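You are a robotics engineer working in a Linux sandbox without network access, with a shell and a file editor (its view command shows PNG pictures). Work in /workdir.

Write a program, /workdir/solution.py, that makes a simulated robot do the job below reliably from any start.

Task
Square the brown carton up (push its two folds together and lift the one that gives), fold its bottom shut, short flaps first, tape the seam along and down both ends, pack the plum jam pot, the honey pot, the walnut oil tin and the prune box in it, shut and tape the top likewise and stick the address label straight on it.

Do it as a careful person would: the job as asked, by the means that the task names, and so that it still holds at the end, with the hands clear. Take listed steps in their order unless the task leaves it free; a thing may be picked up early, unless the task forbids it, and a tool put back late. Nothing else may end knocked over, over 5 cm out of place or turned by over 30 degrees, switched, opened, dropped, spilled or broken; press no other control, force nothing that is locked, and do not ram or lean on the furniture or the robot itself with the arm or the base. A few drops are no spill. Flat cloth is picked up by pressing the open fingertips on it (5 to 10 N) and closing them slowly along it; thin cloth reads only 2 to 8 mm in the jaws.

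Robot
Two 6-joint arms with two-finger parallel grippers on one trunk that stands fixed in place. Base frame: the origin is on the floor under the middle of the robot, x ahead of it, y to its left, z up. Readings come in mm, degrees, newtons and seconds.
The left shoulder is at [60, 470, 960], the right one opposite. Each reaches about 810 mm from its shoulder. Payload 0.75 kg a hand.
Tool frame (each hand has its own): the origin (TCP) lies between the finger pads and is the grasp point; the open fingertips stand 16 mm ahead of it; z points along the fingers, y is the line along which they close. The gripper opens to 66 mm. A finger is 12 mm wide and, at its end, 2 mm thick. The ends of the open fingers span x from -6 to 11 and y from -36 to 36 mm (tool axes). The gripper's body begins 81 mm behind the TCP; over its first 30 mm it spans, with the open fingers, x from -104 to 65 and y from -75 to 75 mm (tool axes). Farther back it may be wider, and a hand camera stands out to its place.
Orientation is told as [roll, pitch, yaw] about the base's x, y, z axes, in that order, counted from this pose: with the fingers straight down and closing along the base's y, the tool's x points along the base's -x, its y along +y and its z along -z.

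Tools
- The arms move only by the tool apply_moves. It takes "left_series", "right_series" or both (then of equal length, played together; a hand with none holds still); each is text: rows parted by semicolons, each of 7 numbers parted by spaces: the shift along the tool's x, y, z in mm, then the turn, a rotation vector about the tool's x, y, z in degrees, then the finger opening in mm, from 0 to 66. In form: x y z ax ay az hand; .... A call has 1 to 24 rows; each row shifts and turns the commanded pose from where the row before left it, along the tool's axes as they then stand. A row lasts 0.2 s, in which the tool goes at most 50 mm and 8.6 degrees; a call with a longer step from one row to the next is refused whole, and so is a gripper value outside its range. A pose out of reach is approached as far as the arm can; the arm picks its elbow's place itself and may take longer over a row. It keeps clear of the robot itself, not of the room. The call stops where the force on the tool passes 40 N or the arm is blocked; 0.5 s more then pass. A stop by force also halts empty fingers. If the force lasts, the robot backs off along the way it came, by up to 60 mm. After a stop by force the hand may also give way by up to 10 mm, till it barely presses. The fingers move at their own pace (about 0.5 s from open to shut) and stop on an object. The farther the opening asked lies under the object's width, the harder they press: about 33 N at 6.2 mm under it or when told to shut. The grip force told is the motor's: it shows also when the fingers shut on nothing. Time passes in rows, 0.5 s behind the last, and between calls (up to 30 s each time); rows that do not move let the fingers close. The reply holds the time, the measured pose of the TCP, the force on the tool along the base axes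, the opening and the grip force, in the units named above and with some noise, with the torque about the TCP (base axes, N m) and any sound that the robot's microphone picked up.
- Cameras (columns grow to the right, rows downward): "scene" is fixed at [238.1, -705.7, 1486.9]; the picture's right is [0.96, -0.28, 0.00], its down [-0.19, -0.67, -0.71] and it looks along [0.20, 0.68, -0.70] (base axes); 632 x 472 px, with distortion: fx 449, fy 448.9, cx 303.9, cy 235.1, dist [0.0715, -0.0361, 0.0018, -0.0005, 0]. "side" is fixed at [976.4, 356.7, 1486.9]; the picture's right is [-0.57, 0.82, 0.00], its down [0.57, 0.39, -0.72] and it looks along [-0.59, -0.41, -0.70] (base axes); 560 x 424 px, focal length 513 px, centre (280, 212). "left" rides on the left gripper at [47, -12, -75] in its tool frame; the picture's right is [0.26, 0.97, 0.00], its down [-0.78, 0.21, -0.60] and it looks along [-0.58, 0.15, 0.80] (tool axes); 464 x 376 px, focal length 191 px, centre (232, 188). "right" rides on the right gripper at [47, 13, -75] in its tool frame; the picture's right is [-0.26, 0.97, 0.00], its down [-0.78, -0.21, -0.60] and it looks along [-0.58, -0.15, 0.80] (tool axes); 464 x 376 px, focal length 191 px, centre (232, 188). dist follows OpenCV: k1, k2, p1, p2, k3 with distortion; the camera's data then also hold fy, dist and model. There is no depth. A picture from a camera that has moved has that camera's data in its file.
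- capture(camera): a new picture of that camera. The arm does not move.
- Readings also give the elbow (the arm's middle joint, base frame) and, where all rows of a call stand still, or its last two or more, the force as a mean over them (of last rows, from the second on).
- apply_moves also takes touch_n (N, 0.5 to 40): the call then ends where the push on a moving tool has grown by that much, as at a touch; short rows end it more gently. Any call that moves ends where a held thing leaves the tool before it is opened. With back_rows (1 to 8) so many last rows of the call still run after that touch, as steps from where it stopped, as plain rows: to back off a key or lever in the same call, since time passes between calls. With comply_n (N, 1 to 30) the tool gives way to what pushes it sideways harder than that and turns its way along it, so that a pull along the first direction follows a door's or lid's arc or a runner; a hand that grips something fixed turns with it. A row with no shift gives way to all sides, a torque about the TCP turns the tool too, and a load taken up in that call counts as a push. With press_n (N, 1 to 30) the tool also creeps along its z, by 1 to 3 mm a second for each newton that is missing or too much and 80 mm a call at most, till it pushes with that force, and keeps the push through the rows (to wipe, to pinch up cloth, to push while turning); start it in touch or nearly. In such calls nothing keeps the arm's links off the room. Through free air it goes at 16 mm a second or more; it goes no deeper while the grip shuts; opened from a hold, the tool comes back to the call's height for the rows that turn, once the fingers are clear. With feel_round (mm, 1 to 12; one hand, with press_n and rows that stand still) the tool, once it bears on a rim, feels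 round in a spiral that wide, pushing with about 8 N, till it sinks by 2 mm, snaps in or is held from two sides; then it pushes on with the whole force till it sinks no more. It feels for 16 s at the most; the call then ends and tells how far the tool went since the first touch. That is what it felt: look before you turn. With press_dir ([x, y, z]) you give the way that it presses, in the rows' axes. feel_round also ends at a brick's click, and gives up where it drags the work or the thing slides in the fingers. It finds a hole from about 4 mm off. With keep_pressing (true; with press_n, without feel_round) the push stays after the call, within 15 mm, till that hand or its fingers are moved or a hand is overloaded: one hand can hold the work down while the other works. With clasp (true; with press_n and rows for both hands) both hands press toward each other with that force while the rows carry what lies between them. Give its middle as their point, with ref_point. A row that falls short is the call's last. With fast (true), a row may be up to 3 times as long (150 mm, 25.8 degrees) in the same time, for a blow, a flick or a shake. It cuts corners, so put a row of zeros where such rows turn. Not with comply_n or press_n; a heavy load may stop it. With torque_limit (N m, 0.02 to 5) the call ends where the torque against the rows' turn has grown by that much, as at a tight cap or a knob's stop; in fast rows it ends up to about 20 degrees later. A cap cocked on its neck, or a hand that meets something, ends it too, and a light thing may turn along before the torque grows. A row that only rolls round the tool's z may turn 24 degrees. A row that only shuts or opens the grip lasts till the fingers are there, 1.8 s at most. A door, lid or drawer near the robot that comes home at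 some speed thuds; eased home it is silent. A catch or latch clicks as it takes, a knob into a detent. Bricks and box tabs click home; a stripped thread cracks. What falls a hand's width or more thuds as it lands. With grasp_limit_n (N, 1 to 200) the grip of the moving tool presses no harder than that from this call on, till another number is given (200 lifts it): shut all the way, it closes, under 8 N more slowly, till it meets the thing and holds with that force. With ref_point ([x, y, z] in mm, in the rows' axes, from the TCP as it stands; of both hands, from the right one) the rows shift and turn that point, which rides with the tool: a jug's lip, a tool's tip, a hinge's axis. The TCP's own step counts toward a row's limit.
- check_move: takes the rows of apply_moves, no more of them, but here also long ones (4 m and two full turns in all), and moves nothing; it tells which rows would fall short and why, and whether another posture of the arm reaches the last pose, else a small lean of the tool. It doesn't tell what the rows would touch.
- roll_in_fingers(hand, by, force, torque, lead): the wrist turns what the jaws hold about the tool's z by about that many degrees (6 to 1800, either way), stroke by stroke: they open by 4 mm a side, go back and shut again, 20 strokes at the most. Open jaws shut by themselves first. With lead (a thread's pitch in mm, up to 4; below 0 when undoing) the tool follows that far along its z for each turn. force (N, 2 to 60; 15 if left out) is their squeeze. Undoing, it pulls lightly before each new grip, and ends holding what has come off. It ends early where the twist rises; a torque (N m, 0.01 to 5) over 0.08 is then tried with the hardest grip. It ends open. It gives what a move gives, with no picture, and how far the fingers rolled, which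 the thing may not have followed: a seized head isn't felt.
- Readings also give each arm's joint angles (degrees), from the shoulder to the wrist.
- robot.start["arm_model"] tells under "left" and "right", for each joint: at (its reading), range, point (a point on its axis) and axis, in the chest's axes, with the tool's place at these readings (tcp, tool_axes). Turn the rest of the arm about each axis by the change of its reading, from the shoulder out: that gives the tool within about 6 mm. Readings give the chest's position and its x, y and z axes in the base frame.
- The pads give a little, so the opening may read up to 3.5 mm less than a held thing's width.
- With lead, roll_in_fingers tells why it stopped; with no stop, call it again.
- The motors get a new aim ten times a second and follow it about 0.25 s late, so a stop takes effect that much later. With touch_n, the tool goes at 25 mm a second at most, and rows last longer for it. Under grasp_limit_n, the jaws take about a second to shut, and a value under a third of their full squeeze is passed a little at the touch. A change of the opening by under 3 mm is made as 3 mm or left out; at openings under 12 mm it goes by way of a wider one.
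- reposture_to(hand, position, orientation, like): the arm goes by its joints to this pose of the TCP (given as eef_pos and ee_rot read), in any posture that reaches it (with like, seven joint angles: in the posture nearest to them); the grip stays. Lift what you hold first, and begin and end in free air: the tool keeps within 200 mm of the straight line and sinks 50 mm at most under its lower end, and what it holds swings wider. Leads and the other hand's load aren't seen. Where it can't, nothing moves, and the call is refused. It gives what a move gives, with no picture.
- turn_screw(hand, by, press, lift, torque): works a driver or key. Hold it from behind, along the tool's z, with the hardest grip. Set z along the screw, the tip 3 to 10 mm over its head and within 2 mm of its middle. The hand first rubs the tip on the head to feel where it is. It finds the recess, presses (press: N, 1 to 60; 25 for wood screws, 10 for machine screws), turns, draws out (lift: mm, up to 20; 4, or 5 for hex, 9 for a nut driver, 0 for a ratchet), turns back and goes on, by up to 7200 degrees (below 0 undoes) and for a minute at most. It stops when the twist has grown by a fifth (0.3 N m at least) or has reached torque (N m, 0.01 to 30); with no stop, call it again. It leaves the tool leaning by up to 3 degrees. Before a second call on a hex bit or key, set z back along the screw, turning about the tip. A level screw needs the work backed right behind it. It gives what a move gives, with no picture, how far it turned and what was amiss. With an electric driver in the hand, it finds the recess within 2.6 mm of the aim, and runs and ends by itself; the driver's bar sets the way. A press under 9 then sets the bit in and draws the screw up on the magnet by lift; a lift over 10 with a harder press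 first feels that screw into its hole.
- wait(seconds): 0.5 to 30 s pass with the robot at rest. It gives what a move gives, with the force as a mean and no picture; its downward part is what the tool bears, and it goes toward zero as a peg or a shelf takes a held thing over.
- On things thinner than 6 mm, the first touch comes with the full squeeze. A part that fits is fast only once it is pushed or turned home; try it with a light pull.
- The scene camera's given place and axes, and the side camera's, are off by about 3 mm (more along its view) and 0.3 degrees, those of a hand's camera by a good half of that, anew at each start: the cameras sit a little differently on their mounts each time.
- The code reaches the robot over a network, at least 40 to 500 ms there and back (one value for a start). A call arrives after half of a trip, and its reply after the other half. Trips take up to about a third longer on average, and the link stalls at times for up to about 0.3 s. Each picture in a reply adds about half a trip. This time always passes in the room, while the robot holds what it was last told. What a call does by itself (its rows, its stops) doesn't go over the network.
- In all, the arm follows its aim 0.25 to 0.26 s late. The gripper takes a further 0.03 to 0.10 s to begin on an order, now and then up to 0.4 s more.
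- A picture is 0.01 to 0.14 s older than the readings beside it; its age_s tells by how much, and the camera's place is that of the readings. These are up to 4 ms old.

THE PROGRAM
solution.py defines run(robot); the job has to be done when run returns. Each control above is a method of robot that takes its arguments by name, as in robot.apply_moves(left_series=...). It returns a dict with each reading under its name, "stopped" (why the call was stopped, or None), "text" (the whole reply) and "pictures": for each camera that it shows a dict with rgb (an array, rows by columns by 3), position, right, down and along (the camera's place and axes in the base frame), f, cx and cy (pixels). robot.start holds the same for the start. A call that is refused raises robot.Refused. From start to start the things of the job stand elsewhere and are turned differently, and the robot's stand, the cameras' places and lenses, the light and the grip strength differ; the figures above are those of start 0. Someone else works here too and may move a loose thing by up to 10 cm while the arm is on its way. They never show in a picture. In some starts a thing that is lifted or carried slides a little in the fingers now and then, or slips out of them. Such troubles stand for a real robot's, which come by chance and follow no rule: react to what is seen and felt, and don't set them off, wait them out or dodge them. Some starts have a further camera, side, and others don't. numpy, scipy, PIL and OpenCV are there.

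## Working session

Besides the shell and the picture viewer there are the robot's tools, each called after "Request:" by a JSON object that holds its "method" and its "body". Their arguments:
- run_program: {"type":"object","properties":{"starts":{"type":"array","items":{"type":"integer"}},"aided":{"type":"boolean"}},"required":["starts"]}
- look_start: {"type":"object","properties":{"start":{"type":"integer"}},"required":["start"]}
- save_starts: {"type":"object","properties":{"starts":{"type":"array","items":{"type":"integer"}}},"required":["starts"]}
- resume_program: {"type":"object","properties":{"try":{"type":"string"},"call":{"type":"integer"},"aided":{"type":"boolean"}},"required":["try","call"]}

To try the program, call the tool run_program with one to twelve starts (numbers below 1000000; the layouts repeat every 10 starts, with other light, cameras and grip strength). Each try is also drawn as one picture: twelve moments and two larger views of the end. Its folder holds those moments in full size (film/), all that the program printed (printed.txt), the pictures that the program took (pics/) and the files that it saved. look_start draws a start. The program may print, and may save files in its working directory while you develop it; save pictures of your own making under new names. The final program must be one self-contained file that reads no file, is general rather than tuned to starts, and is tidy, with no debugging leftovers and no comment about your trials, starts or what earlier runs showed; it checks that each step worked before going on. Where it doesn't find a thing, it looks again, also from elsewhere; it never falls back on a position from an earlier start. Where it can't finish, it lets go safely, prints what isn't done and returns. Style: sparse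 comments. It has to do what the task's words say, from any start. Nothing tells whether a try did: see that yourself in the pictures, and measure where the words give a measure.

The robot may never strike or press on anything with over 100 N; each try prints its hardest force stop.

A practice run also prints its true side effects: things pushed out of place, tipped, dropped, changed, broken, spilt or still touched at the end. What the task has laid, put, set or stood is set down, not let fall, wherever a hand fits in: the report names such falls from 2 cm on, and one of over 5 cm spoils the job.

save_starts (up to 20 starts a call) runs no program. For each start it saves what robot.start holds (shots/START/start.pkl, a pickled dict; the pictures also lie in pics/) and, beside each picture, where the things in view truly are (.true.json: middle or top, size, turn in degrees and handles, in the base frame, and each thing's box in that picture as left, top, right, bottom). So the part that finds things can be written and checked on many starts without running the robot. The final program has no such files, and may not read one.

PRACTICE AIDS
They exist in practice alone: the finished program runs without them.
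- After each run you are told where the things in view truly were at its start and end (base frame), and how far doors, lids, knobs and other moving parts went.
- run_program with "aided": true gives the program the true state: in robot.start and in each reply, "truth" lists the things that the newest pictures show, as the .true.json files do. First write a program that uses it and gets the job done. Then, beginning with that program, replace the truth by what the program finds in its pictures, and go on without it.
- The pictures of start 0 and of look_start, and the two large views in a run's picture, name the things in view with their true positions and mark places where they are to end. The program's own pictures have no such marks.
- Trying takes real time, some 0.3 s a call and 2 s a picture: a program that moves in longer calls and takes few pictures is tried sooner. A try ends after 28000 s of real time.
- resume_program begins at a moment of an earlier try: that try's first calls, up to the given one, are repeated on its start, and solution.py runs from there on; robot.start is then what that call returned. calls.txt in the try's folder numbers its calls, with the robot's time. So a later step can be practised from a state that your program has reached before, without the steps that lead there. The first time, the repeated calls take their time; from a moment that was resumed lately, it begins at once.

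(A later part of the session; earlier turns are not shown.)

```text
truly, at the start (base frame, mm): brown carton middle [437.0, 58.0, 742.0], turned -84.0 degrees; plum jam pot middle [438.0, 317.0, 771.0], turned -175.0 degrees; brown carton inside top [392.0, 54.0, 818.0], turned -84.0 degrees; honey pot middle [326.0, 291.0, 771.0], turned -158.0 degrees; walnut oil tin middle [502.0, 234.0, 770.0], turned -131.0 degrees; prune box middle [528.0, 382.0, 760.0], turned 49.0 degrees; address label middle [413.0, -366.0, 815.0], turned -73.0 degrees; brown carton back bottom flap middle [364.0, -100.0, 751.0], turned to 0.0 degrees (shut 90.0, open 0.0); brown carton back wall middle [453.0, -91.0, 751.0], turned to 178.0 degrees (shut 90.0, open 0.0); brown carton front bottom flap middle [348.0, 49.0, 742.0], turned to 0.0 degrees (shut 90.0, open 0.0); brown carton left bottom flap middle [348.0, 84.0, 748.0], turned to 0.0 degrees (shut 90.0, open 0.0); brown carton left wall middle [433.0, 93.0, 748.0], turned to 2.0 degrees (shut 90.0, open 0.0); brown carton back top flap middle [541.0, -81.0, 751.0], turned to 0.0 degrees (shut 90.0, open 0.0); brown carton front top flap middle [525.0, 68.0, 742.0], turned to 0.0 degrees (shut 90.0, open 0.0); brown carton left top flap middle [517.0, 102.0, 748.0], turned to 0.0 degrees (shut 90.0, open 0.0); label feeder middle [438.0, -358.0, 777.0], turned -73.0 degrees
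truly, at the end (base frame, mm): brown carton middle [473.0, 21.0, 746.0], turned -90.0 degrees; plum jam pot middle [438.0, 317.0, 771.0], turned -175.0 degrees; brown carton inside top [432.0, 21.0, 824.0], turned -90.0 degrees; honey pot middle [326.0, 291.0, 771.0], turned -158.0 degrees; walnut oil tin middle [502.0, 234.0, 770.0], turned -131.0 degrees; prune box middle [528.0, 382.0, 760.0], turned 49.0 degrees; address label middle [413.0, -366.0, 815.0], turned -73.0 degrees; brown carton back bottom flap middle [403.0, -32.0, 921.0], turned to -47.6 degrees (shut 90.0, open 0.0); brown carton front bottom flap middle [384.0, 22.0, 749.0], turned to -1.1 degrees (shut 90.0, open 0.0); brown carton right bottom flap middle [390.0, -119.0, 818.0], turned to -4.0 degrees (shut 90.0, open 0.0); brown carton back wall middle [478.0, -33.0, 889.0], turned to 110.8 degrees (shut 90.0, open 0.0); brown carton right wall middle [475.0, -118.0, 816.0], turned to 69.2 degrees (shut 90.0, open 0.0); brown carton left bottom flap middle [392.0, 107.0, 823.0], turned to 0.0 degrees (shut 90.0, open 0.0); brown carton back top flap middle [567.0, -34.0, 887.0], turned to -1.0 degrees (shut 90.0, open 0.0); brown carton left wall middle [477.0, 106.0, 819.0], turned to 69.2 degrees (shut 90.0, open 0.0); brown carton right top flap middle [560.0, -118.0, 813.0], turned to 1.0 degrees (shut 90.0, open 0.0)
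truly, parts that move: brown carton back bottom flap turns from 90 (shut) to 0 (open) degrees: 0 at the start, -93.5 to 0 on the way, -47.6 at the end; brown carton back wall turns from 90 (shut) to 0 (open) degrees: 178 at the start, 60.4 to 178 on the way, 110.8 at the end; brown carton front bottom flap turns from 90 (shut) to 0 (open) degrees: 0 at the start, -1.2 to 0.3 on the way, -1.1 at the end; brown carton left bottom flap turns from 90 (shut) to 0 (open) degrees: 0 at the start, 0 to 0 on the way, 0 at the end; brown carton left wall turns from 90 (shut) to 0 (open) degrees: 2 at the start, 2 to 119.6 on the way, 69.2 at the end; brown carton back top flap turns from 90 (shut) to 0 (open) degrees: 0 at the start, -1.3 to 0 on the way, -1 at the end; brown carton front top flap turns from 90 (shut) to 0 (open) degrees: 0 at the start, 0 to 1.6 on the way, 1 at the end; brown carton left top flap turns from 90 (shut) to 0 (open) degrees: 0 at the start, -1.3 to 0 on the way, -1 at the end
16 {'push': 5}
FAILED square the carton up at 177: Failure('end of experiment')

start 17: the program ran to its end; ended at 299 s after 196 calls; force stops 0; side effects: pk carton back bottom is still touched; picture: runs/087_start17/film.png
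truly, at the start (base frame, mm): brown carton middle [475.0, -4.0, 742.0], turned -83.0 degrees; plum jam pot middle [358.0, 233.0, 771.0], turned -127.0 degrees; brown carton inside top [431.0, -9.0, 818.0], turned -83.0 degrees; honey pot middle [412.0, 340.0, 771.0], turned 138.0 degrees; walnut oil tin middle [478.0, 235.0, 770.0], turned -14.0 degrees; prune box middle [559.0, 338.0, 760.0], turned -125.0 degrees; address label middle [496.0, -357.0, 815.0], turned -87.0 degrees; brown carton left bottom flap middle [386.0, 21.0, 748.0], turned to 0.0 degrees (shut 90.0, open 0.0); brown carton front bottom flap middle [387.0, -15.0, 742.0], turned to 0.0 degrees (shut 90.0, open 0.0); brown carton back bottom flap middle [404.0, -163.0, 751.0], turned to 0.0 degrees (shut 90.0, open 0.0); brown carton left wall middle [471.0, 31.0, 748.0], turned to 2.0 degrees (shut 90.0, open 0.0); brown carton right bottom flap middle [413.0, -198.0, 744.0], turned to -0.0 degrees (shut 90.0, open 0.0); brown carton back wall middle [493.0, -153.0, 751.0], turned to 178.0 degrees (shut 90.0, open 0.0); brown carton left top flap middle [555.0, 41.0, 748.0], turned to 0.0 degrees (shut 90.0, open 0.0); brown carton right wall middle [497.0, -188.0, 744.0], turned to 2.0 degrees (shut 90.0, open 0.0); brown carton front top flap middle [563.0, 7.0, 742.0], turned to 0.0 degrees (shut 90.0, open 0.0)
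truly, at the end (base frame, mm): plum jam pot middle [358.0, 233.0, 771.0], turned -127.0 degrees; brown carton inside top [433.0, 120.0, 941.0], turned -89.0 degrees; honey pot middle [412.0, 340.0, 771.0], turned 138.0 degrees; walnut oil tin middle [478.0, 235.0, 770.0], turned -14.0 degrees; prune box middle [559.0, 338.0, 760.0], turned -125.0 degrees; address label middle [496.0, -357.0, 815.0], turned -87.0 degrees; brown carton right bottom flap middle [383.0, -63.0, 890.0], turned to 0.0 degrees (shut 90.0, open 0.0); brown carton back bottom flap middle [396.0, -26.0, 932.0], turned to -34.6 degrees (shut 90.0, open 0.0); brown carton right wall middle [465.0, -61.0, 868.0], turned to 14.0 degrees (shut 90.0, open 0.0); brown carton back wall middle [470.0, -23.0, 890.0], turned to 166.0 degrees (shut 90.0, open 0.0); brown carton front bottom flap middle [370.0, 120.0, 878.0], turned to -1.5 degrees (shut 90.0, open 0.0); brown carton right top flap middle [547.0, -58.0, 846.0], turned to 1.1 degrees (shut 90.0, open 0.0); brown carton back top flap middle [555.0, -20.0, 868.0], turned to -1.1 degrees (shut 90.0, open 0.0); brown carton left bottom flap middle [378.0, 158.0, 900.0], turned to 0.0 degrees (shut 90.0, open 0.0); brown carton left wall middle [460.0, 160.0, 878.0], turned to 14.0 degrees (shut 90.0, open 0.0); brown carton front top flap middle [541.0, 126.0, 833.0], turned to 1.1 degrees (shut 90.0, open 0.0)
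truly, parts that move: brown carton left bottom flap turns from 90 (shut) to 0 (open) degrees: 0 at the start, 0 to 0 on the way, 0 at the end; brown carton front bottom flap turns from 90 (shut) to 0 (open) degrees: 0 at the start, -1.9 to 0.1 on the way, -1.5 at the end; brown carton back bottom flap turns from 90 (shut) to 0 (open) degrees: 0 at the start, -94.4 to 0 on the way, -34.6 at the end; brown carton left wall turns from 90 (shut) to 0 (open) degrees: 2 at the start, 2 to 22.2 on the way, 14 at the end; brown carton right bottom flap turns from 90 (shut) to 0 (open) degrees: -0 at the start, -0.1 to -0 on the way, 0 at the end; brown carton back wall turns from 90 (shut) to 0 (open) degrees: 178 at the start, 157.8 to 178 on the way, 166 at the end; brown carton left top flap turns from 90 (shut) to 0 (open) degrees: 0 at the start, -2.2 to 0 on the way, -1 at the end; brown carton right wall turns from 90 (shut) to 0 (open) degrees: 2 at the start, 2 to 22.2 on the way, 14 at the end
17 {'body': 1, 'push': 20, 'slope': 45}
FAILED square the carton up at 192: Failure('end of experiment')

start 18: the program ran to its end; ended at 279 s after 177 calls; force stops 0; side effects: pk carton back bottom is still touched; pk carton front bottom is still touched; picture: runs/087_start18/film.png
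truly, at the start (base frame, mm): brown carton middle [411.0, 33.0, 742.0], turned -90.0 degrees; plum jam pot middle [374.0, 249.0, 771.0], turned 139.0 degrees; brown carton inside top [367.0, 33.0, 818.0], turned -90.0 degrees; honey pot middle [379.0, 347.0, 771.0], turned -51.0 degrees; walnut oil tin middle [469.0, 249.0, 770.0], turned 35.0 degrees; prune box middle [576.0, 292.0, 760.0], turned 17.0 degrees; address label middle [518.0, -339.0, 815.0], turned -107.0 degrees; brown carton back bottom flap middle [323.0, -117.0, 751.0], turned to 0.0 degrees (shut 90.0, open 0.0); brown carton back wall middle [412.0, -116.0, 751.0], turned to 178.0 degrees (shut 90.0, open 0.0); brown carton front bottom flap middle [323.0, 33.0, 742.0], turned to 0.0 degrees (shut 90.0, open 0.0); brown carton left bottom flap middle [326.0, 68.0, 748.0], turned to 0.0 degrees (shut 90.0, open 0.0); brown carton left wall middle [411.0, 69.0, 748.0], turned to 2.0 degrees (shut 90.0, open 0.0); brown carton back top flap middle [501.0, -116.0, 751.0], turned to 0.0 degrees (shut 90.0, open 0.0); brown carton front top flap middle [500.0, 34.0, 742.0], turned to 0.0 degrees (shut 90.0, open 0.0); brown carton left top flap middle [496.0, 69.0, 748.0], turned to 0.0 degrees (shut 90.0, open 0.0); label feeder middle [543.0, -347.0, 777.0], turned -107.0 degrees
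truly, at the end (base frame, mm): brown carton middle [446.0, 39.0, 755.0], turned -87.0 degrees; plum jam pot middle [374.0, 249.0, 771.0], turned 139.0 degrees; honey pot middle [379.0, 347.0, 771.0], turned -51.0 degrees; walnut oil tin middle [469.0, 249.0, 770.0], turned 35.0 degrees; prune box middle [576.0, 292.0, 760.0], turned 17.0 degrees; address label middle [518.0, -339.0, 815.0], turned -107.0 degrees; brown carton front bottom flap middle [359.0, 35.0, 773.0], turned to 5.7 degrees (shut 90.0, open 0.0); brown carton back bottom flap middle [395.0, -27.0, 929.0], turned to -38.7 degrees (shut 90.0, open 0.0); brown carton right bottom flap middle [379.0, -107.0, 837.0], turned to 1.4 degrees (shut 90.0, open 0.0); brown carton back wall middle [471.0, -24.0, 893.0], turned to 115.3 degrees (shut 90.0, open 0.0); brown carton right wall middle [463.0, -104.0, 824.0], turned to 64.7 degrees (shut 90.0, open 0.0); brown carton left bottom flap middle [370.0, 115.0, 838.0], turned to 0.0 degrees (shut 90.0, open 0.0); brown carton left wall middle [453.0, 119.0, 825.0], turned to 64.7 degrees (shut 90.0, open 0.0); brown carton back top flap middle [558.0, -20.0, 880.0], turned to -1.1 degrees (shut 90.0, open 0.0); brown carton front top flap middle [534.0, 43.0, 745.0], turned to 4.6 degrees (shut 90.0, open 0.0); brown carton right top flap middle [547.0, -99.0, 810.0], turned to 1.2 degrees (shut 90.0, open 0.0)
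truly, parts that move: brown carton back bottom flap turns from 90 (shut) to 0 (open) degrees: 0 at the start, -94 to 0 on the way, -38.7 at the end; brown carton back wall turns from 90 (shut) to 0 (open) degrees: 178 at the start, 58.5 to 178 on the way, 115.3 at the end; brown carton front bottom flap turns from 90 (shut) to 0 (open) degrees: 0 at the start, -1.9 to 5.7 on the way, 5.7 at the end; brown carton left bottom flap turns from 90 (shut) to 0 (open) degrees: 0 at the start, 0 to 0 on the way, 0 at the end; brown carton left wall turns from 90 (shut) to 0 (open) degrees: 2 at the start, 2 to 121.5 on the way, 64.7 at the end; brown carton back top flap turns from 90 (shut) to 0 (open) degrees: 0 at the start, -2.7 to 0 on the way, -1.1 at the end; brown carton front top flap turns from 90 (shut) to 0 (open) degrees: 0 at the start, 0 to 4.6 on the way, 4.6 at the end; brown carton left top flap turns from 90 (shut) to 0 (open) degrees: 0 at the start, -2.7 to 0 on the way, -1.1 at the end
18 {'roll': 15}
FAILED square the carton up at 173: Failure('end of experiment')

start 19: the program ran to its end; ended at 282 s after 176 calls; force stops 0; side effects: pk carton back bottom is still touched; pk carton front bottom is still touched; picture: runs/087_start19/film.png
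truly, at the start (base frame, mm): brown carton middle [444.0, 6.0, 742.0], turned -82.0 degrees; plum jam pot middle [325.0, 234.0, 771.0], turned 32.0 degrees; brown carton inside top [400.0, 0.0, 818.0], turned -82.0 degrees; honey pot middle [423.0, 269.0, 771.0], turned -94.0 degrees; walnut oil tin middle [532.0, 248.0, 770.0], turned 94.0 degrees; prune box middle [423.0, 367.0, 760.0], turned -140.0 degrees; address label middle [530.0, -350.0, 815.0], turned -100.0 degrees; brown carton front bottom flap middle [356.0, -7.0, 742.0], turned to 0.0 degrees (shut 90.0, open 0.0); brown carton left bottom flap middle [355.0, 29.0, 748.0], turned to 0.0 degrees (shut 90.0, open 0.0); brown carton back bottom flap middle [378.0, -155.0, 751.0], turned to 0.0 degrees (shut 90.0, open 0.0); brown carton left wall middle [439.0, 41.0, 748.0], turned to 2.0 degrees (shut 90.0, open 0.0); brown carton back wall middle [466.0, -142.0, 751.0], turned to 178.0 degrees (shut 90.0, open 0.0); brown carton right bottom flap middle [387.0, -189.0, 744.0], turned to -0.0 degrees (shut 90.0, open 0.0); brown carton right wall middle [471.0, -177.0, 744.0], turned to 2.0 degrees (shut 90.0, open 0.0); brown carton left top flap middle [523.0, 53.0, 748.0], turned to 0.0 degrees (shut 90.0, open 0.0); brown carton front top flap middle [532.0, 19.0, 742.0], turned to 0.0 degrees (shut 90.0, open 0.0)
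truly, at the end (base frame, mm): brown carton middle [453.0, 43.0, 759.0], turned -86.0 degrees; plum jam pot middle [325.0, 234.0, 771.0], turned 32.0 degrees; brown carton inside top [423.0, 41.0, 843.0], turned -86.0 degrees; honey pot middle [423.0, 269.0, 771.0], turned -94.0 degrees; walnut oil tin middle [532.0, 248.0, 770.0], turned 94.0 degrees; prune box middle [423.0, 367.0, 760.0], turned -140.0 degrees; address label middle [530.0, -350.0, 815.0], turned -100.0 degrees; brown carton back bottom flap middle [407.0, -24.0, 934.0], turned to -38.4 degrees (shut 90.0, open 0.0); brown carton front bottom flap middle [366.0, 38.0, 777.0], turned to 1.8 degrees (shut 90.0, open 0.0); brown carton right bottom flap middle [391.0, -105.0, 842.0], turned to -0.2 degrees (shut 90.0, open 0.0); brown carton back wall middle [482.0, -19.0, 896.0], turned to 115.2 degrees (shut 90.0, open 0.0); brown carton right wall middle [474.0, -100.0, 827.0], turned to 64.8 degrees (shut 90.0, open 0.0); brown carton left bottom flap middle [377.0, 118.0, 844.0], turned to 0.0 degrees (shut 90.0, open 0.0); brown carton left wall middle [461.0, 123.0, 829.0], turned to 64.8 degrees (shut 90.0, open 0.0); brown carton back top flap middle [569.0, -14.0, 881.0], turned to -1.0 degrees (shut 90.0, open 0.0); brown carton right top flap middle [557.0, -94.0, 811.0], turned to 0.8 degrees (shut 90.0, open 0.0)
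truly, parts that move: brown carton front bottom flap turns from 90 (shut) to 0 (open) degrees: 0 at the start, -8.9 to 1.8 on the way, 1.8 at the end; brown carton left bottom flap turns from 90 (shut) to 0 (open) degrees: 0 at the start, 0 to 0 on the way, 0 at the end; brown carton back bottom flap turns from 90 (shut) to 0 (open) degrees: 0 at the start, -91.5 to 0 on the way, -38.4 at the end; brown carton left wall turns from 90 (shut) to 0 (open) degrees: 2 at the start, 2 to 119.3 on the way, 64.8 at the end; brown carton back wall turns from 90 (shut) to 0 (open) degrees: 178 at the start, 60.7 to 178 on the way, 115.2 at the end; brown carton right bottom flap turns from 90 (shut) to 0 (open) degrees: -0 at the start, -0.2 to 0.1 on the way, -0.2 at the end; brown carton right wall turns from 90 (shut) to 0 (open) degrees: 2 at the start, 2 to 119.3 on the way, 64.8 at the end; brown carton left top flap turns from 90 (shut) to 0 (open) degrees: 0 at the start, -2.1 to 0 on the way, -1 at the end
19 {'lift': 9}
FAILED square the carton up at 172: Failure('end of experiment')
```

```bash
cd /workdir && cat solution.py && ls src dev && wc -l src/*.py && cat dev/x87.py && for s in 10 12 16 4 14; do echo "== $s"; grep TIP runs/087_start$s/dev.txt | head -40; done
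```

```text
exec(open('/workdir/dev/x87.py').read())
dev:
__pycache__
ba.py
ba2.py
ba3.py
base.py
cal14.pkl
cal3.pkl
crops.py
dry.py
fl.py
job.py
lg.py
load.py
mont.py
sub.py
tips.py
vs.py
x87.py

src:
a_geometry.py
b_arm.py
c_camera.py
c_edges.py
d_carton.py
d_things.py
e_travel.py
f_sight.py
g_square.py
h_shut.py
i_tape.py
j_turn.py
k_pack.py
l_label.py
m_job.py
   135 src/a_geometry.py
   337 src/b_arm.py
   136 src/c_camera.py
   170 src/c_edges.py
    78 src/d_carton.py
    90 src/d_things.py
   101 src/e_travel.py
   191 src/f_sight.py
   180 src/g_square.py
   159 src/h_shut.py
   155 src/i_tape.py
   106 src/j_turn.py
    78 src/k_pack.py
    85 src/l_label.py
    28 src/m_job.py
  2029 total
exec(open('/workdir/dev/load.py').read())
B=dict(slope=41,hover=8,push=9,grip=0,roll=0,lift=0,body=0)
V={3:{},13:{},4:dict(slope=44,hover=18,push=15,lift=9),14:dict(slope=44,hover=18,push=15,lift=9),
   10:dict(slope=45),11:dict(hover=18,push=15),12:dict(slope=51),15:dict(slope=35),16:dict(push=5),17:dict(body=1,push=20,slope=45),18:dict(roll=15),19:dict(lift=9)}
class Exp(Watch):
    def note_tip(s,tag,pic=True):
        if isinstance(s,Watch) and pic: s.view('left')
        if not s.truth: return
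        g=true_carton(s.truth,s.carton.but(s.gauge.inv@s.carton.pose)); P=s.gauge.inv@s.left.pose; Fl=g.flap('front',BOTTOM)
        print('TIP',tag,s.n,Fl.inv@(P@TIP),f'z{(P@TIP)[2]:.1f} slope{np.degrees(np.arcsin(-(Fl.R.T@P.R)[1,2])):.1f}',s.left.force,'wall',g.wall('front').p,desc(g)[:80])
    def open_sleeve(s):
        v=s.v; left,right=s.left,s.right; print('VARIANT',v)
        s.take_flap(right, s.by_back_flap)
        s.lead({right: [s.by_back_flap(s.lying(OPENING_PLACE, 2, -50))] * 2})
        s.look(s.lying(OPENING_PLACE, 2, -50))
        crease = s.crease; k=v['slope']; g=v['grip']
        turn=lambda slope:(axes(heading(-8,-slope),x=Z) if v['body'] else axes(heading(-8, -slope), x=-Y)@rot_z(v['roll']))
        pin = lambda out, left_by, up, slope: crease @ at_tip(vec(-out, left_by - 68, up), turn(slope))
        s.approach(left, g, [pin(100, 60, 110, 52), pin(85, 10, 45, 55), pin(50, 0, 2, k)])
        s.lead({left: [pin(85, 10, 45, 55), pin(62, 0, v['hover']+12, max(k,46)), pin(50, 0, v['hover'], k)]}, speed=12); s.note_tip('hover1')
        s.lead({left: [pin(50, 0, v['hover'], k)]}, speed=12); s.note_tip('hover2')
        s.move(left, (left.aim - 6 * Z, g, -v['push'] * Z), rest=1); s.note_tip('pressed')
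        opened = lambda shear: s.by_back_flap(s.lying(crease, shear, -50))+v['lift']*min(1,shear/30)*vec(0.8,0,1)
        for part in ((6,12,20),(30,40,50,62,75),(88,100,112,120,120)):
            s.lead({right: [opened(shear) for shear in part]}, limit=25); s.assume(s.lying(crease,part[-1],-50)); s.note_tip(f'sh{part[-1]}')
        s.move(right, [opened(shear) for shear in (105, 90, 78, 68)], speed=10, rest=1); s.assume(s.lying(crease,68,-50)); s.note_tip('back')
        s.move(left, [(pin(50, 0, 10, k), g, 0 * Z), pin(50, 0, 22, k)], rest=1); s.note_tip('lifted')
        s.lead({left: [pin(62, 0, 34, max(k,47))]}, speed=12); s.note_tip('out')
        s.lead({left: [pin(75, 0, 42, max(k,52))]}, speed=12); s.note_tip('out2')
        raise Failure('end of experiment')
    def clear_hands(s): pass
class DryExp(DryJob):
    open_sleeve=Exp.open_sleeve
    def note_tip(s,*a): pass
def run(robot):
    if type(robot).__name__=='Fake':
        DryExp.v=B|V[int(os.environ['V'])]; return main(robot,cls=DryExp)
    here=np.array(robot.start['pictures']['scene']['position'])
    n=min(V,key=lambda n:norm(here-pickle.load(open(f'/workdir/shots/{n}/start.pkl','rb'))['pictures']['scene']['position']))
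    Exp.v=B|V[n]; print(n,V[n]); main(robot,cls=Exp)
== 10
TIP hover1 141 [64.9  2.6 48.5] z749.4 slope43.7 [-4.8  9.   5.7] wall [470.9  27.1 744.5] p[471.9 -47.8 750.2] az90.6 up[1.0, 0.01, -0.03] sh3 bb=-47
TIP hover2 143 [64.1  1.9 49.3] z745.8 slope44.7 [  3.5 -12.3  -4.9] wall [471.   26.9 743.2] p[471.9 -47.9 749.7] az90.6 up[1.0, 0.01, -0.01] sh4 bb=-48
TIP pressed 145 [63.3  1.2 49.4] z743.0 slope45.5 [-5.6 12.2 15.9] wall [470.9  26.7 742. ] p[471.7 -48.1 749.2] az90.7 up[1.0, 0.01, 0.0] sh4 bb=-49
TIP sh20 149 [63.6  1.8 49.4] z743.5 slope45.5 [-2.5  3.1 14.2] wall [471.2  26.2 742. ] p[471.8 -44.4 769.4] az90.5 up[1.0, 0.01, 0.0] sh20 bb=-50
TIP sh75 155 [63.6  1.7 49.7] z743.7 slope45.3 [-1.7  1.3 14.1] wall [471.6  26.2 742. ] p[471.9   7.5 816.4] az90.6 up[1.0, 0.01, -0.0] sh76 bb=-50
TIP sh120 161 [63.2  1.7 48.9] z743.8 slope46.1 [-2.   3.7 14.9] wall [471.7  26.3 742.1] p[472.   64.  808.7] az90.6 up[1.0, 0.01, -0.01] sh120 bb=-51 rb=-18
TIP back 163 [63.2  0.7 49.4] z742.6 slope45.4 [-0.7  1.6 12.2] wall [472.   26.2 742.2] p[472.   -0.5 814. ] az90.6 up[1.0, 0.01, 0.0] sh69 bb=-50 rb=-5
TIP lifted 165 [61.7 14.4 47.5] z759.7 slope44.9 [  5.3 -14.   -9.8] wall [468.5  28.1 744.2] p[470.5   0.3 815.6] az90.5 up[1.0, 0.01, -0.02] sh69 bb=-49 rb=-5
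TIP out 167 [62.2 24.8 58.7] z770.3 slope46.7 [  5.2 -13.2  -8.4] wall [468.1  28.  744.1] p[470.2   0.2 815.5] az90.5 up[1.0, 0.01, -0.03] sh69 bb=-48 rb=-5
TIP out2 169 [64.8 38.2 71.5] z784.2 slope51.4 [ 1.3 -2.2 -7.3] wall [467.9  27.8 744.3] p[470.1   0.1 815.7] az90.5 up[1.0, 0.01, -0.03] sh69 bb=-48 rb=-5
== 12
TIP hover1 141 [65.7  3.5 48.4] z750.2 slope49.8 [-6.2 14.   4.6] wall [464.8  25.4 743.7] p[465.4 -49.5 748.5] az90.3 up[1.0, 0.01, -0.03] sh2 bb=-48
TIP hover2 143 [66.3  3.  48.3] z749.7 slope49.8 [-5.9 14.6  5.2] wall [464.8  25.4 743.8] p[465.4 -49.5 748.6] az90.3 up[1.0, 0.01, -0.03] sh2 bb=-48
TIP pressed 145 [64.9  1.5 48.9] z743.4 slope51.4 [-6.4 15.7 18. ] wall [465.   25.1 741.9] p[465.3 -49.8 748.2] az90.3 up[1.0, 0.0, -0.0] sh4 bb=-49
TIP sh20 149 [64.7  2.  48.3] z744.0 slope51.5 [-3.9 10.  16. ] wall [465.9  24.4 742.2] p[466.2 -46.3 769. ] az90.2 up[1.0, 0.0, 0.0] sh20 bb=-50
TIP sh75 157 [62.2  1.9 56.7] z744.0 slope52.9 [ 1.4 -1.8  7.9] wall [474.7  18.7 743.9] p[473.    1.2 818.6] az88.3 up[1.0, -0.03, 0.02] sh76 bb=-51
TIP sh120 165 [62.5  2.  56.2] z744.0 slope51.8 [-2.2  9.1  9.8] wall [474.3  18.7 742.5] p[474.4  47.2 813.7] az88.2 up[1.0, -0.03, 0.01] sh112 bb=-51 rb=-10
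TIP back 167 [62.1  1.8 56.4] z743.7 slope52.0 [-2.1  5.9  9.7] wall [471.6  22.1 745.1] p[467.    0.5 818.5] az89.8 up[1.0, -0.0, 0.06] sh73 fb=3 bb=-53
TIP lifted 169 [63.6 15.  49.7] z758.0 slope50.6 [  5.7 -15.7  -8.5] wall [461.8  23.5 742.1] p[461.9   1.3 815.4] az89.9 up[1.0, -0.0, -0.0] sh73 bb=-49
TIP out 171 [62.5 25.5 61.4] z768.8 slope50.9 [  4.7 -15.8  -8.6] wall [461.3  23.7 742.1] p[461.5   1.4 815.5] az89.9 up[1.0, -0.0, -0.0] sh73 bb=-49
TIP out2 173 [64.8 37.9 71.8] z781.6 slope51.8 [  5.7 -16.1  -8. ] wall [460.7  23.8 742.2] p[461.1   1.4 815.5] az90.0 up[1.0, -0.0, -0.0] sh73 bb=-49
== 16
TIP hover1 149 [65.6  4.  44.8] z750.6 slope39.7 [-2.7 11.7  5.4] wall [475.9  21.3 744. ] p[475.6 -53.6 749.5] az89.7 up[1.0, -0.01, -0.03] sh3 bb=-47
TIP hover2 151 [66.   3.8 45.1] z750.4 slope39.5 [0.2 2.2 3.4] wall [475.9  21.3 744. ] p[475.6 -53.6 749.5] az89.7 up[1.0, -0.01, -0.03] sh3 bb=-47
TIP pressed 153 [64.9  2.4 45.6] z744.3 slope41.0 [-3.7 12.6 13. ] wall [475.8  21.  742. ] p[475.5 -53.8 749. ] az89.8 up[1.0, -0.0, -0.0] sh4 bb=-49
TIP sh20 157 [65.3  2.9 46.1] z744.9 slope41.0 [-2.9  8.9 11.4] wall [476.3  21.2 742.2] p[476.2 -49.5 769.1] az89.9 up[1.0, -0.0, 0.0] sh20 bb=-50
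TIP sh75 163 [65.9  2.9 46.1] z744.9 slope41.0 [-2.6  7.8 11.7] wall [476.8  20.7 742. ] p[476.7   2.2 816.5] az89.8 up[1.0, -0.0, 0.0] sh76 bb=-50
TIP sh120 169 [65.   2.4 45.3] z744.6 slope41.5 [-2.1  6.6 10.9] wall [479.2  21.  742.2] p[480.   58.1 809.1] az89.5 up[1.0, -0.01, -0.01] sh120 bb=-50 rb=-16
TIP back 171 [65.1  2.7 45.7] z744.5 slope40.9 [-0.7  4.   9. ] wall [478.6  20.6 742.2] p[478.  -6. 814.] az89.5 up[1.0, -0.01, 0.01] sh69 bb=-50 rb=-4
TIP lifted 173 [63.7 13.3 44.3] z760.9 slope40.4 [  4.7 -14.2  -8.8] wall [473.8  21.3 745.6] p[476.   -5.8 817.3] az89.4 up[1.0, -0.01, -0.03] sh69 bb=-48 rb=-4
TIP out 175 [63.4 22.3 58.7] z770.4 slope46.3 [ 1.  -1.8 -8.5] wall [473.7  21.3 745.8] p[476.   -5.8 817.4] az89.4 up[1.0, -0.01, -0.04] sh69 bb=-48 rb=-4
TIP out2 177 [66.7 33.8 69.3] z782.3 slope51.2 [ 0.8 -2.1 -7.7] wall [473.5  21.4 745.9] p[475.9  -5.8 817.5] az89.5 up[1.0, -0.01, -0.04] sh69 bb=-48 rb=-4
== 4
TIP hover1 144 [66.8 10.3 50.9] z759.0 slope42.5 [-4.  11.5  5.2] wall [465.6  27.1 745.3] p[465.9 -47.9 749.6] az90.1 up[1.0, 0.0, -0.04] sh2 bb=-47
TIP hover2 146 [66.9 10.2 50.4] z758.7 slope42.4 [ 3.6 -8.2 -3.9] wall [465.5  27.  745.2] p[465.8 -48.  749.6] az90.0 up[1.0, 0.0, -0.03] sh2 bb=-47
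TIP pressed 148 [61.3  1.2 52.6] z743.3 slope45.4 [-2.3  4.1 14.9] wall [465.4  26.9 742.2] p[465.6 -47.9 749. ] az90.1 up[1.0, 0.0, -0.0] sh4 bb=-49
TIP sh20 152 [61.   1.1 52.6] z743.3 slope45.3 [-1.5  3.2 14.3] wall [466.4  28.9 742.3] p[467.4 -41.  771. ] az90.8 up[1.0, 0.01, -0.0] sh21 bb=-51
TIP sh75 158 [61.1  2.1 52.4] z745.9 slope49.8 [-1.7  2.3 13.8] wall [466.5  26.3 746.1] p[469.9   6.7 820.1] az90.6 up[1.0, 0.01, -0.04] sh75 fb=-7 bb=-51
TIP sh120 164 [61.3  2.2 52. ] z745.9 slope49.4 [-0.9  2.5 15.2] wall [467.7  28.  744.9] p[471.1  64.9 811.8] az90.8 up[1.0, 0.01, -0.06] sh120 fb=-8 bb=-51 rb=-11
TIP back 166 [61.1  2.2 52.4] z744.7 slope46.8 [-0.4  0.8 14.4] wall [467.4  29.  743.7] p[468.5   2.1 815.5] az91.2 up[1.0, 0.02, -0.01] sh69 fb=-2 bb=-51
TIP lifted 168 [61.   1.9 53. ] z751.1 slope45.5 [  5.3 -13.5  -8.9] wall [465.7  29.1 748.9] p[468.6   2.  820.5] az91.2 up[1.0, 0.02, -0.03] sh69 fb=-3 bb=-49
TIP out 170 [62.5 18.1 59. ] z771.7 slope45.3 [  5.  -13.   -9.5] wall [461.7  29.  748.9] p[466.7   1.9 820.4] az91.1 up[1.0, 0.02, -0.06] sh69 bb=-47
TIP out2 172 [64.7 28.8 73.5] z783.3 slope50.2 [ 1.8 -0.7 -7.5] wall [461.6  29.1 749.3] p[466.7   1.9 820.8] az91.1 up[1.0, 0.02, -0.06] sh69 bb=-47
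== 14
TIP hover1 141 [63.  10.2 50.1] z759.5 slope42.2 [-3.8  9.9  5.3] wall [462.8  28.5 745.9] p[463.5 -46.4 750.3] az90.4 up[1.0, 0.01, -0.04] sh2 bb=-47
TIP hover2 143 [63.1 10.8 49.9] z759.7 slope42.4 [ 1.7 -5.7 -1.9] wall [462.8  28.6 745.9] p[463.5 -46.4 750.2] az90.4 up[1.0, 0.01, -0.03] sh2 bb=-47
TIP pressed 145 [58.   0.8 51.5] z742.7 slope45.5 [-1.7  5.6 13.2] wall [462.6  28.3 742.2] p[463.2 -46.5 749. ] az90.5 up[1.0, 0.01, 0.0] sh4 bb=-49
TIP sh20 149 [57.6  0.1 51.2] z742.1 slope45.5 [-1.6  5.4 15.6] wall [463.6  29.6 742.1] p[464.6 -39.8 772.2] az90.8 up[1.0, 0.01, -0.0] sh22 bb=-50
TIP sh75 155 [57.8  0.7 51.5] z743.9 slope48.8 [-0.7  2.6 14.9] wall [464.4  29.2 745.2] p[466.4  11.  819.6] az90.9 up[1.0, 0.01, -0.02] sh76 fb=-5 bb=-51
TIP sh120 161 [58.1  1.  51.6] z745.0 slope50.3 [-0.9  3.1 14.8] wall [466.6  32.1 745.4] p[470.   69.5 812.1] az91.4 up[1.0, 0.03, -0.06] sh120 ft=3 fb=-9 bb=-51 rb=-9
TIP back 163 [58.3  1.2 51.9] z743.9 slope47.1 [ 0.7  2.  13.8] wall [466.6  32.9 745. ] p[466.5   7.  817.1] az91.8 up[1.0, 0.03, 0.01] sh70 bb=-52
TIP lifted 165 [56.9  1.3 50.9] z751.4 slope44.0 [  4.6 -13.8  -7.9] wall [461.5  28.5 748.4] p[465.4   3.9 820.9] az90.8 up[1.0, 0.01, -0.05] sh72 fb=-2 bb=-48
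TIP out 167 [58.  19.5 59.6] z771.8 slope45.6 [  4.6 -13.2  -8.7] wall [460.8  28.7 749.1] p[465.1   4.1 821.6] az90.7 up[1.0, 0.01, -0.06] sh72 bb=-47
TIP out2 169 [59.9 30.4 71.8] z783.4 slope50.2 [ 0.8 -1.6 -7.6] wall [460.7  28.9 749.4] p[465.2   4.1 821.8] az90.7 up[1.0, 0.01, -0.06] sh72 bb=-47
```

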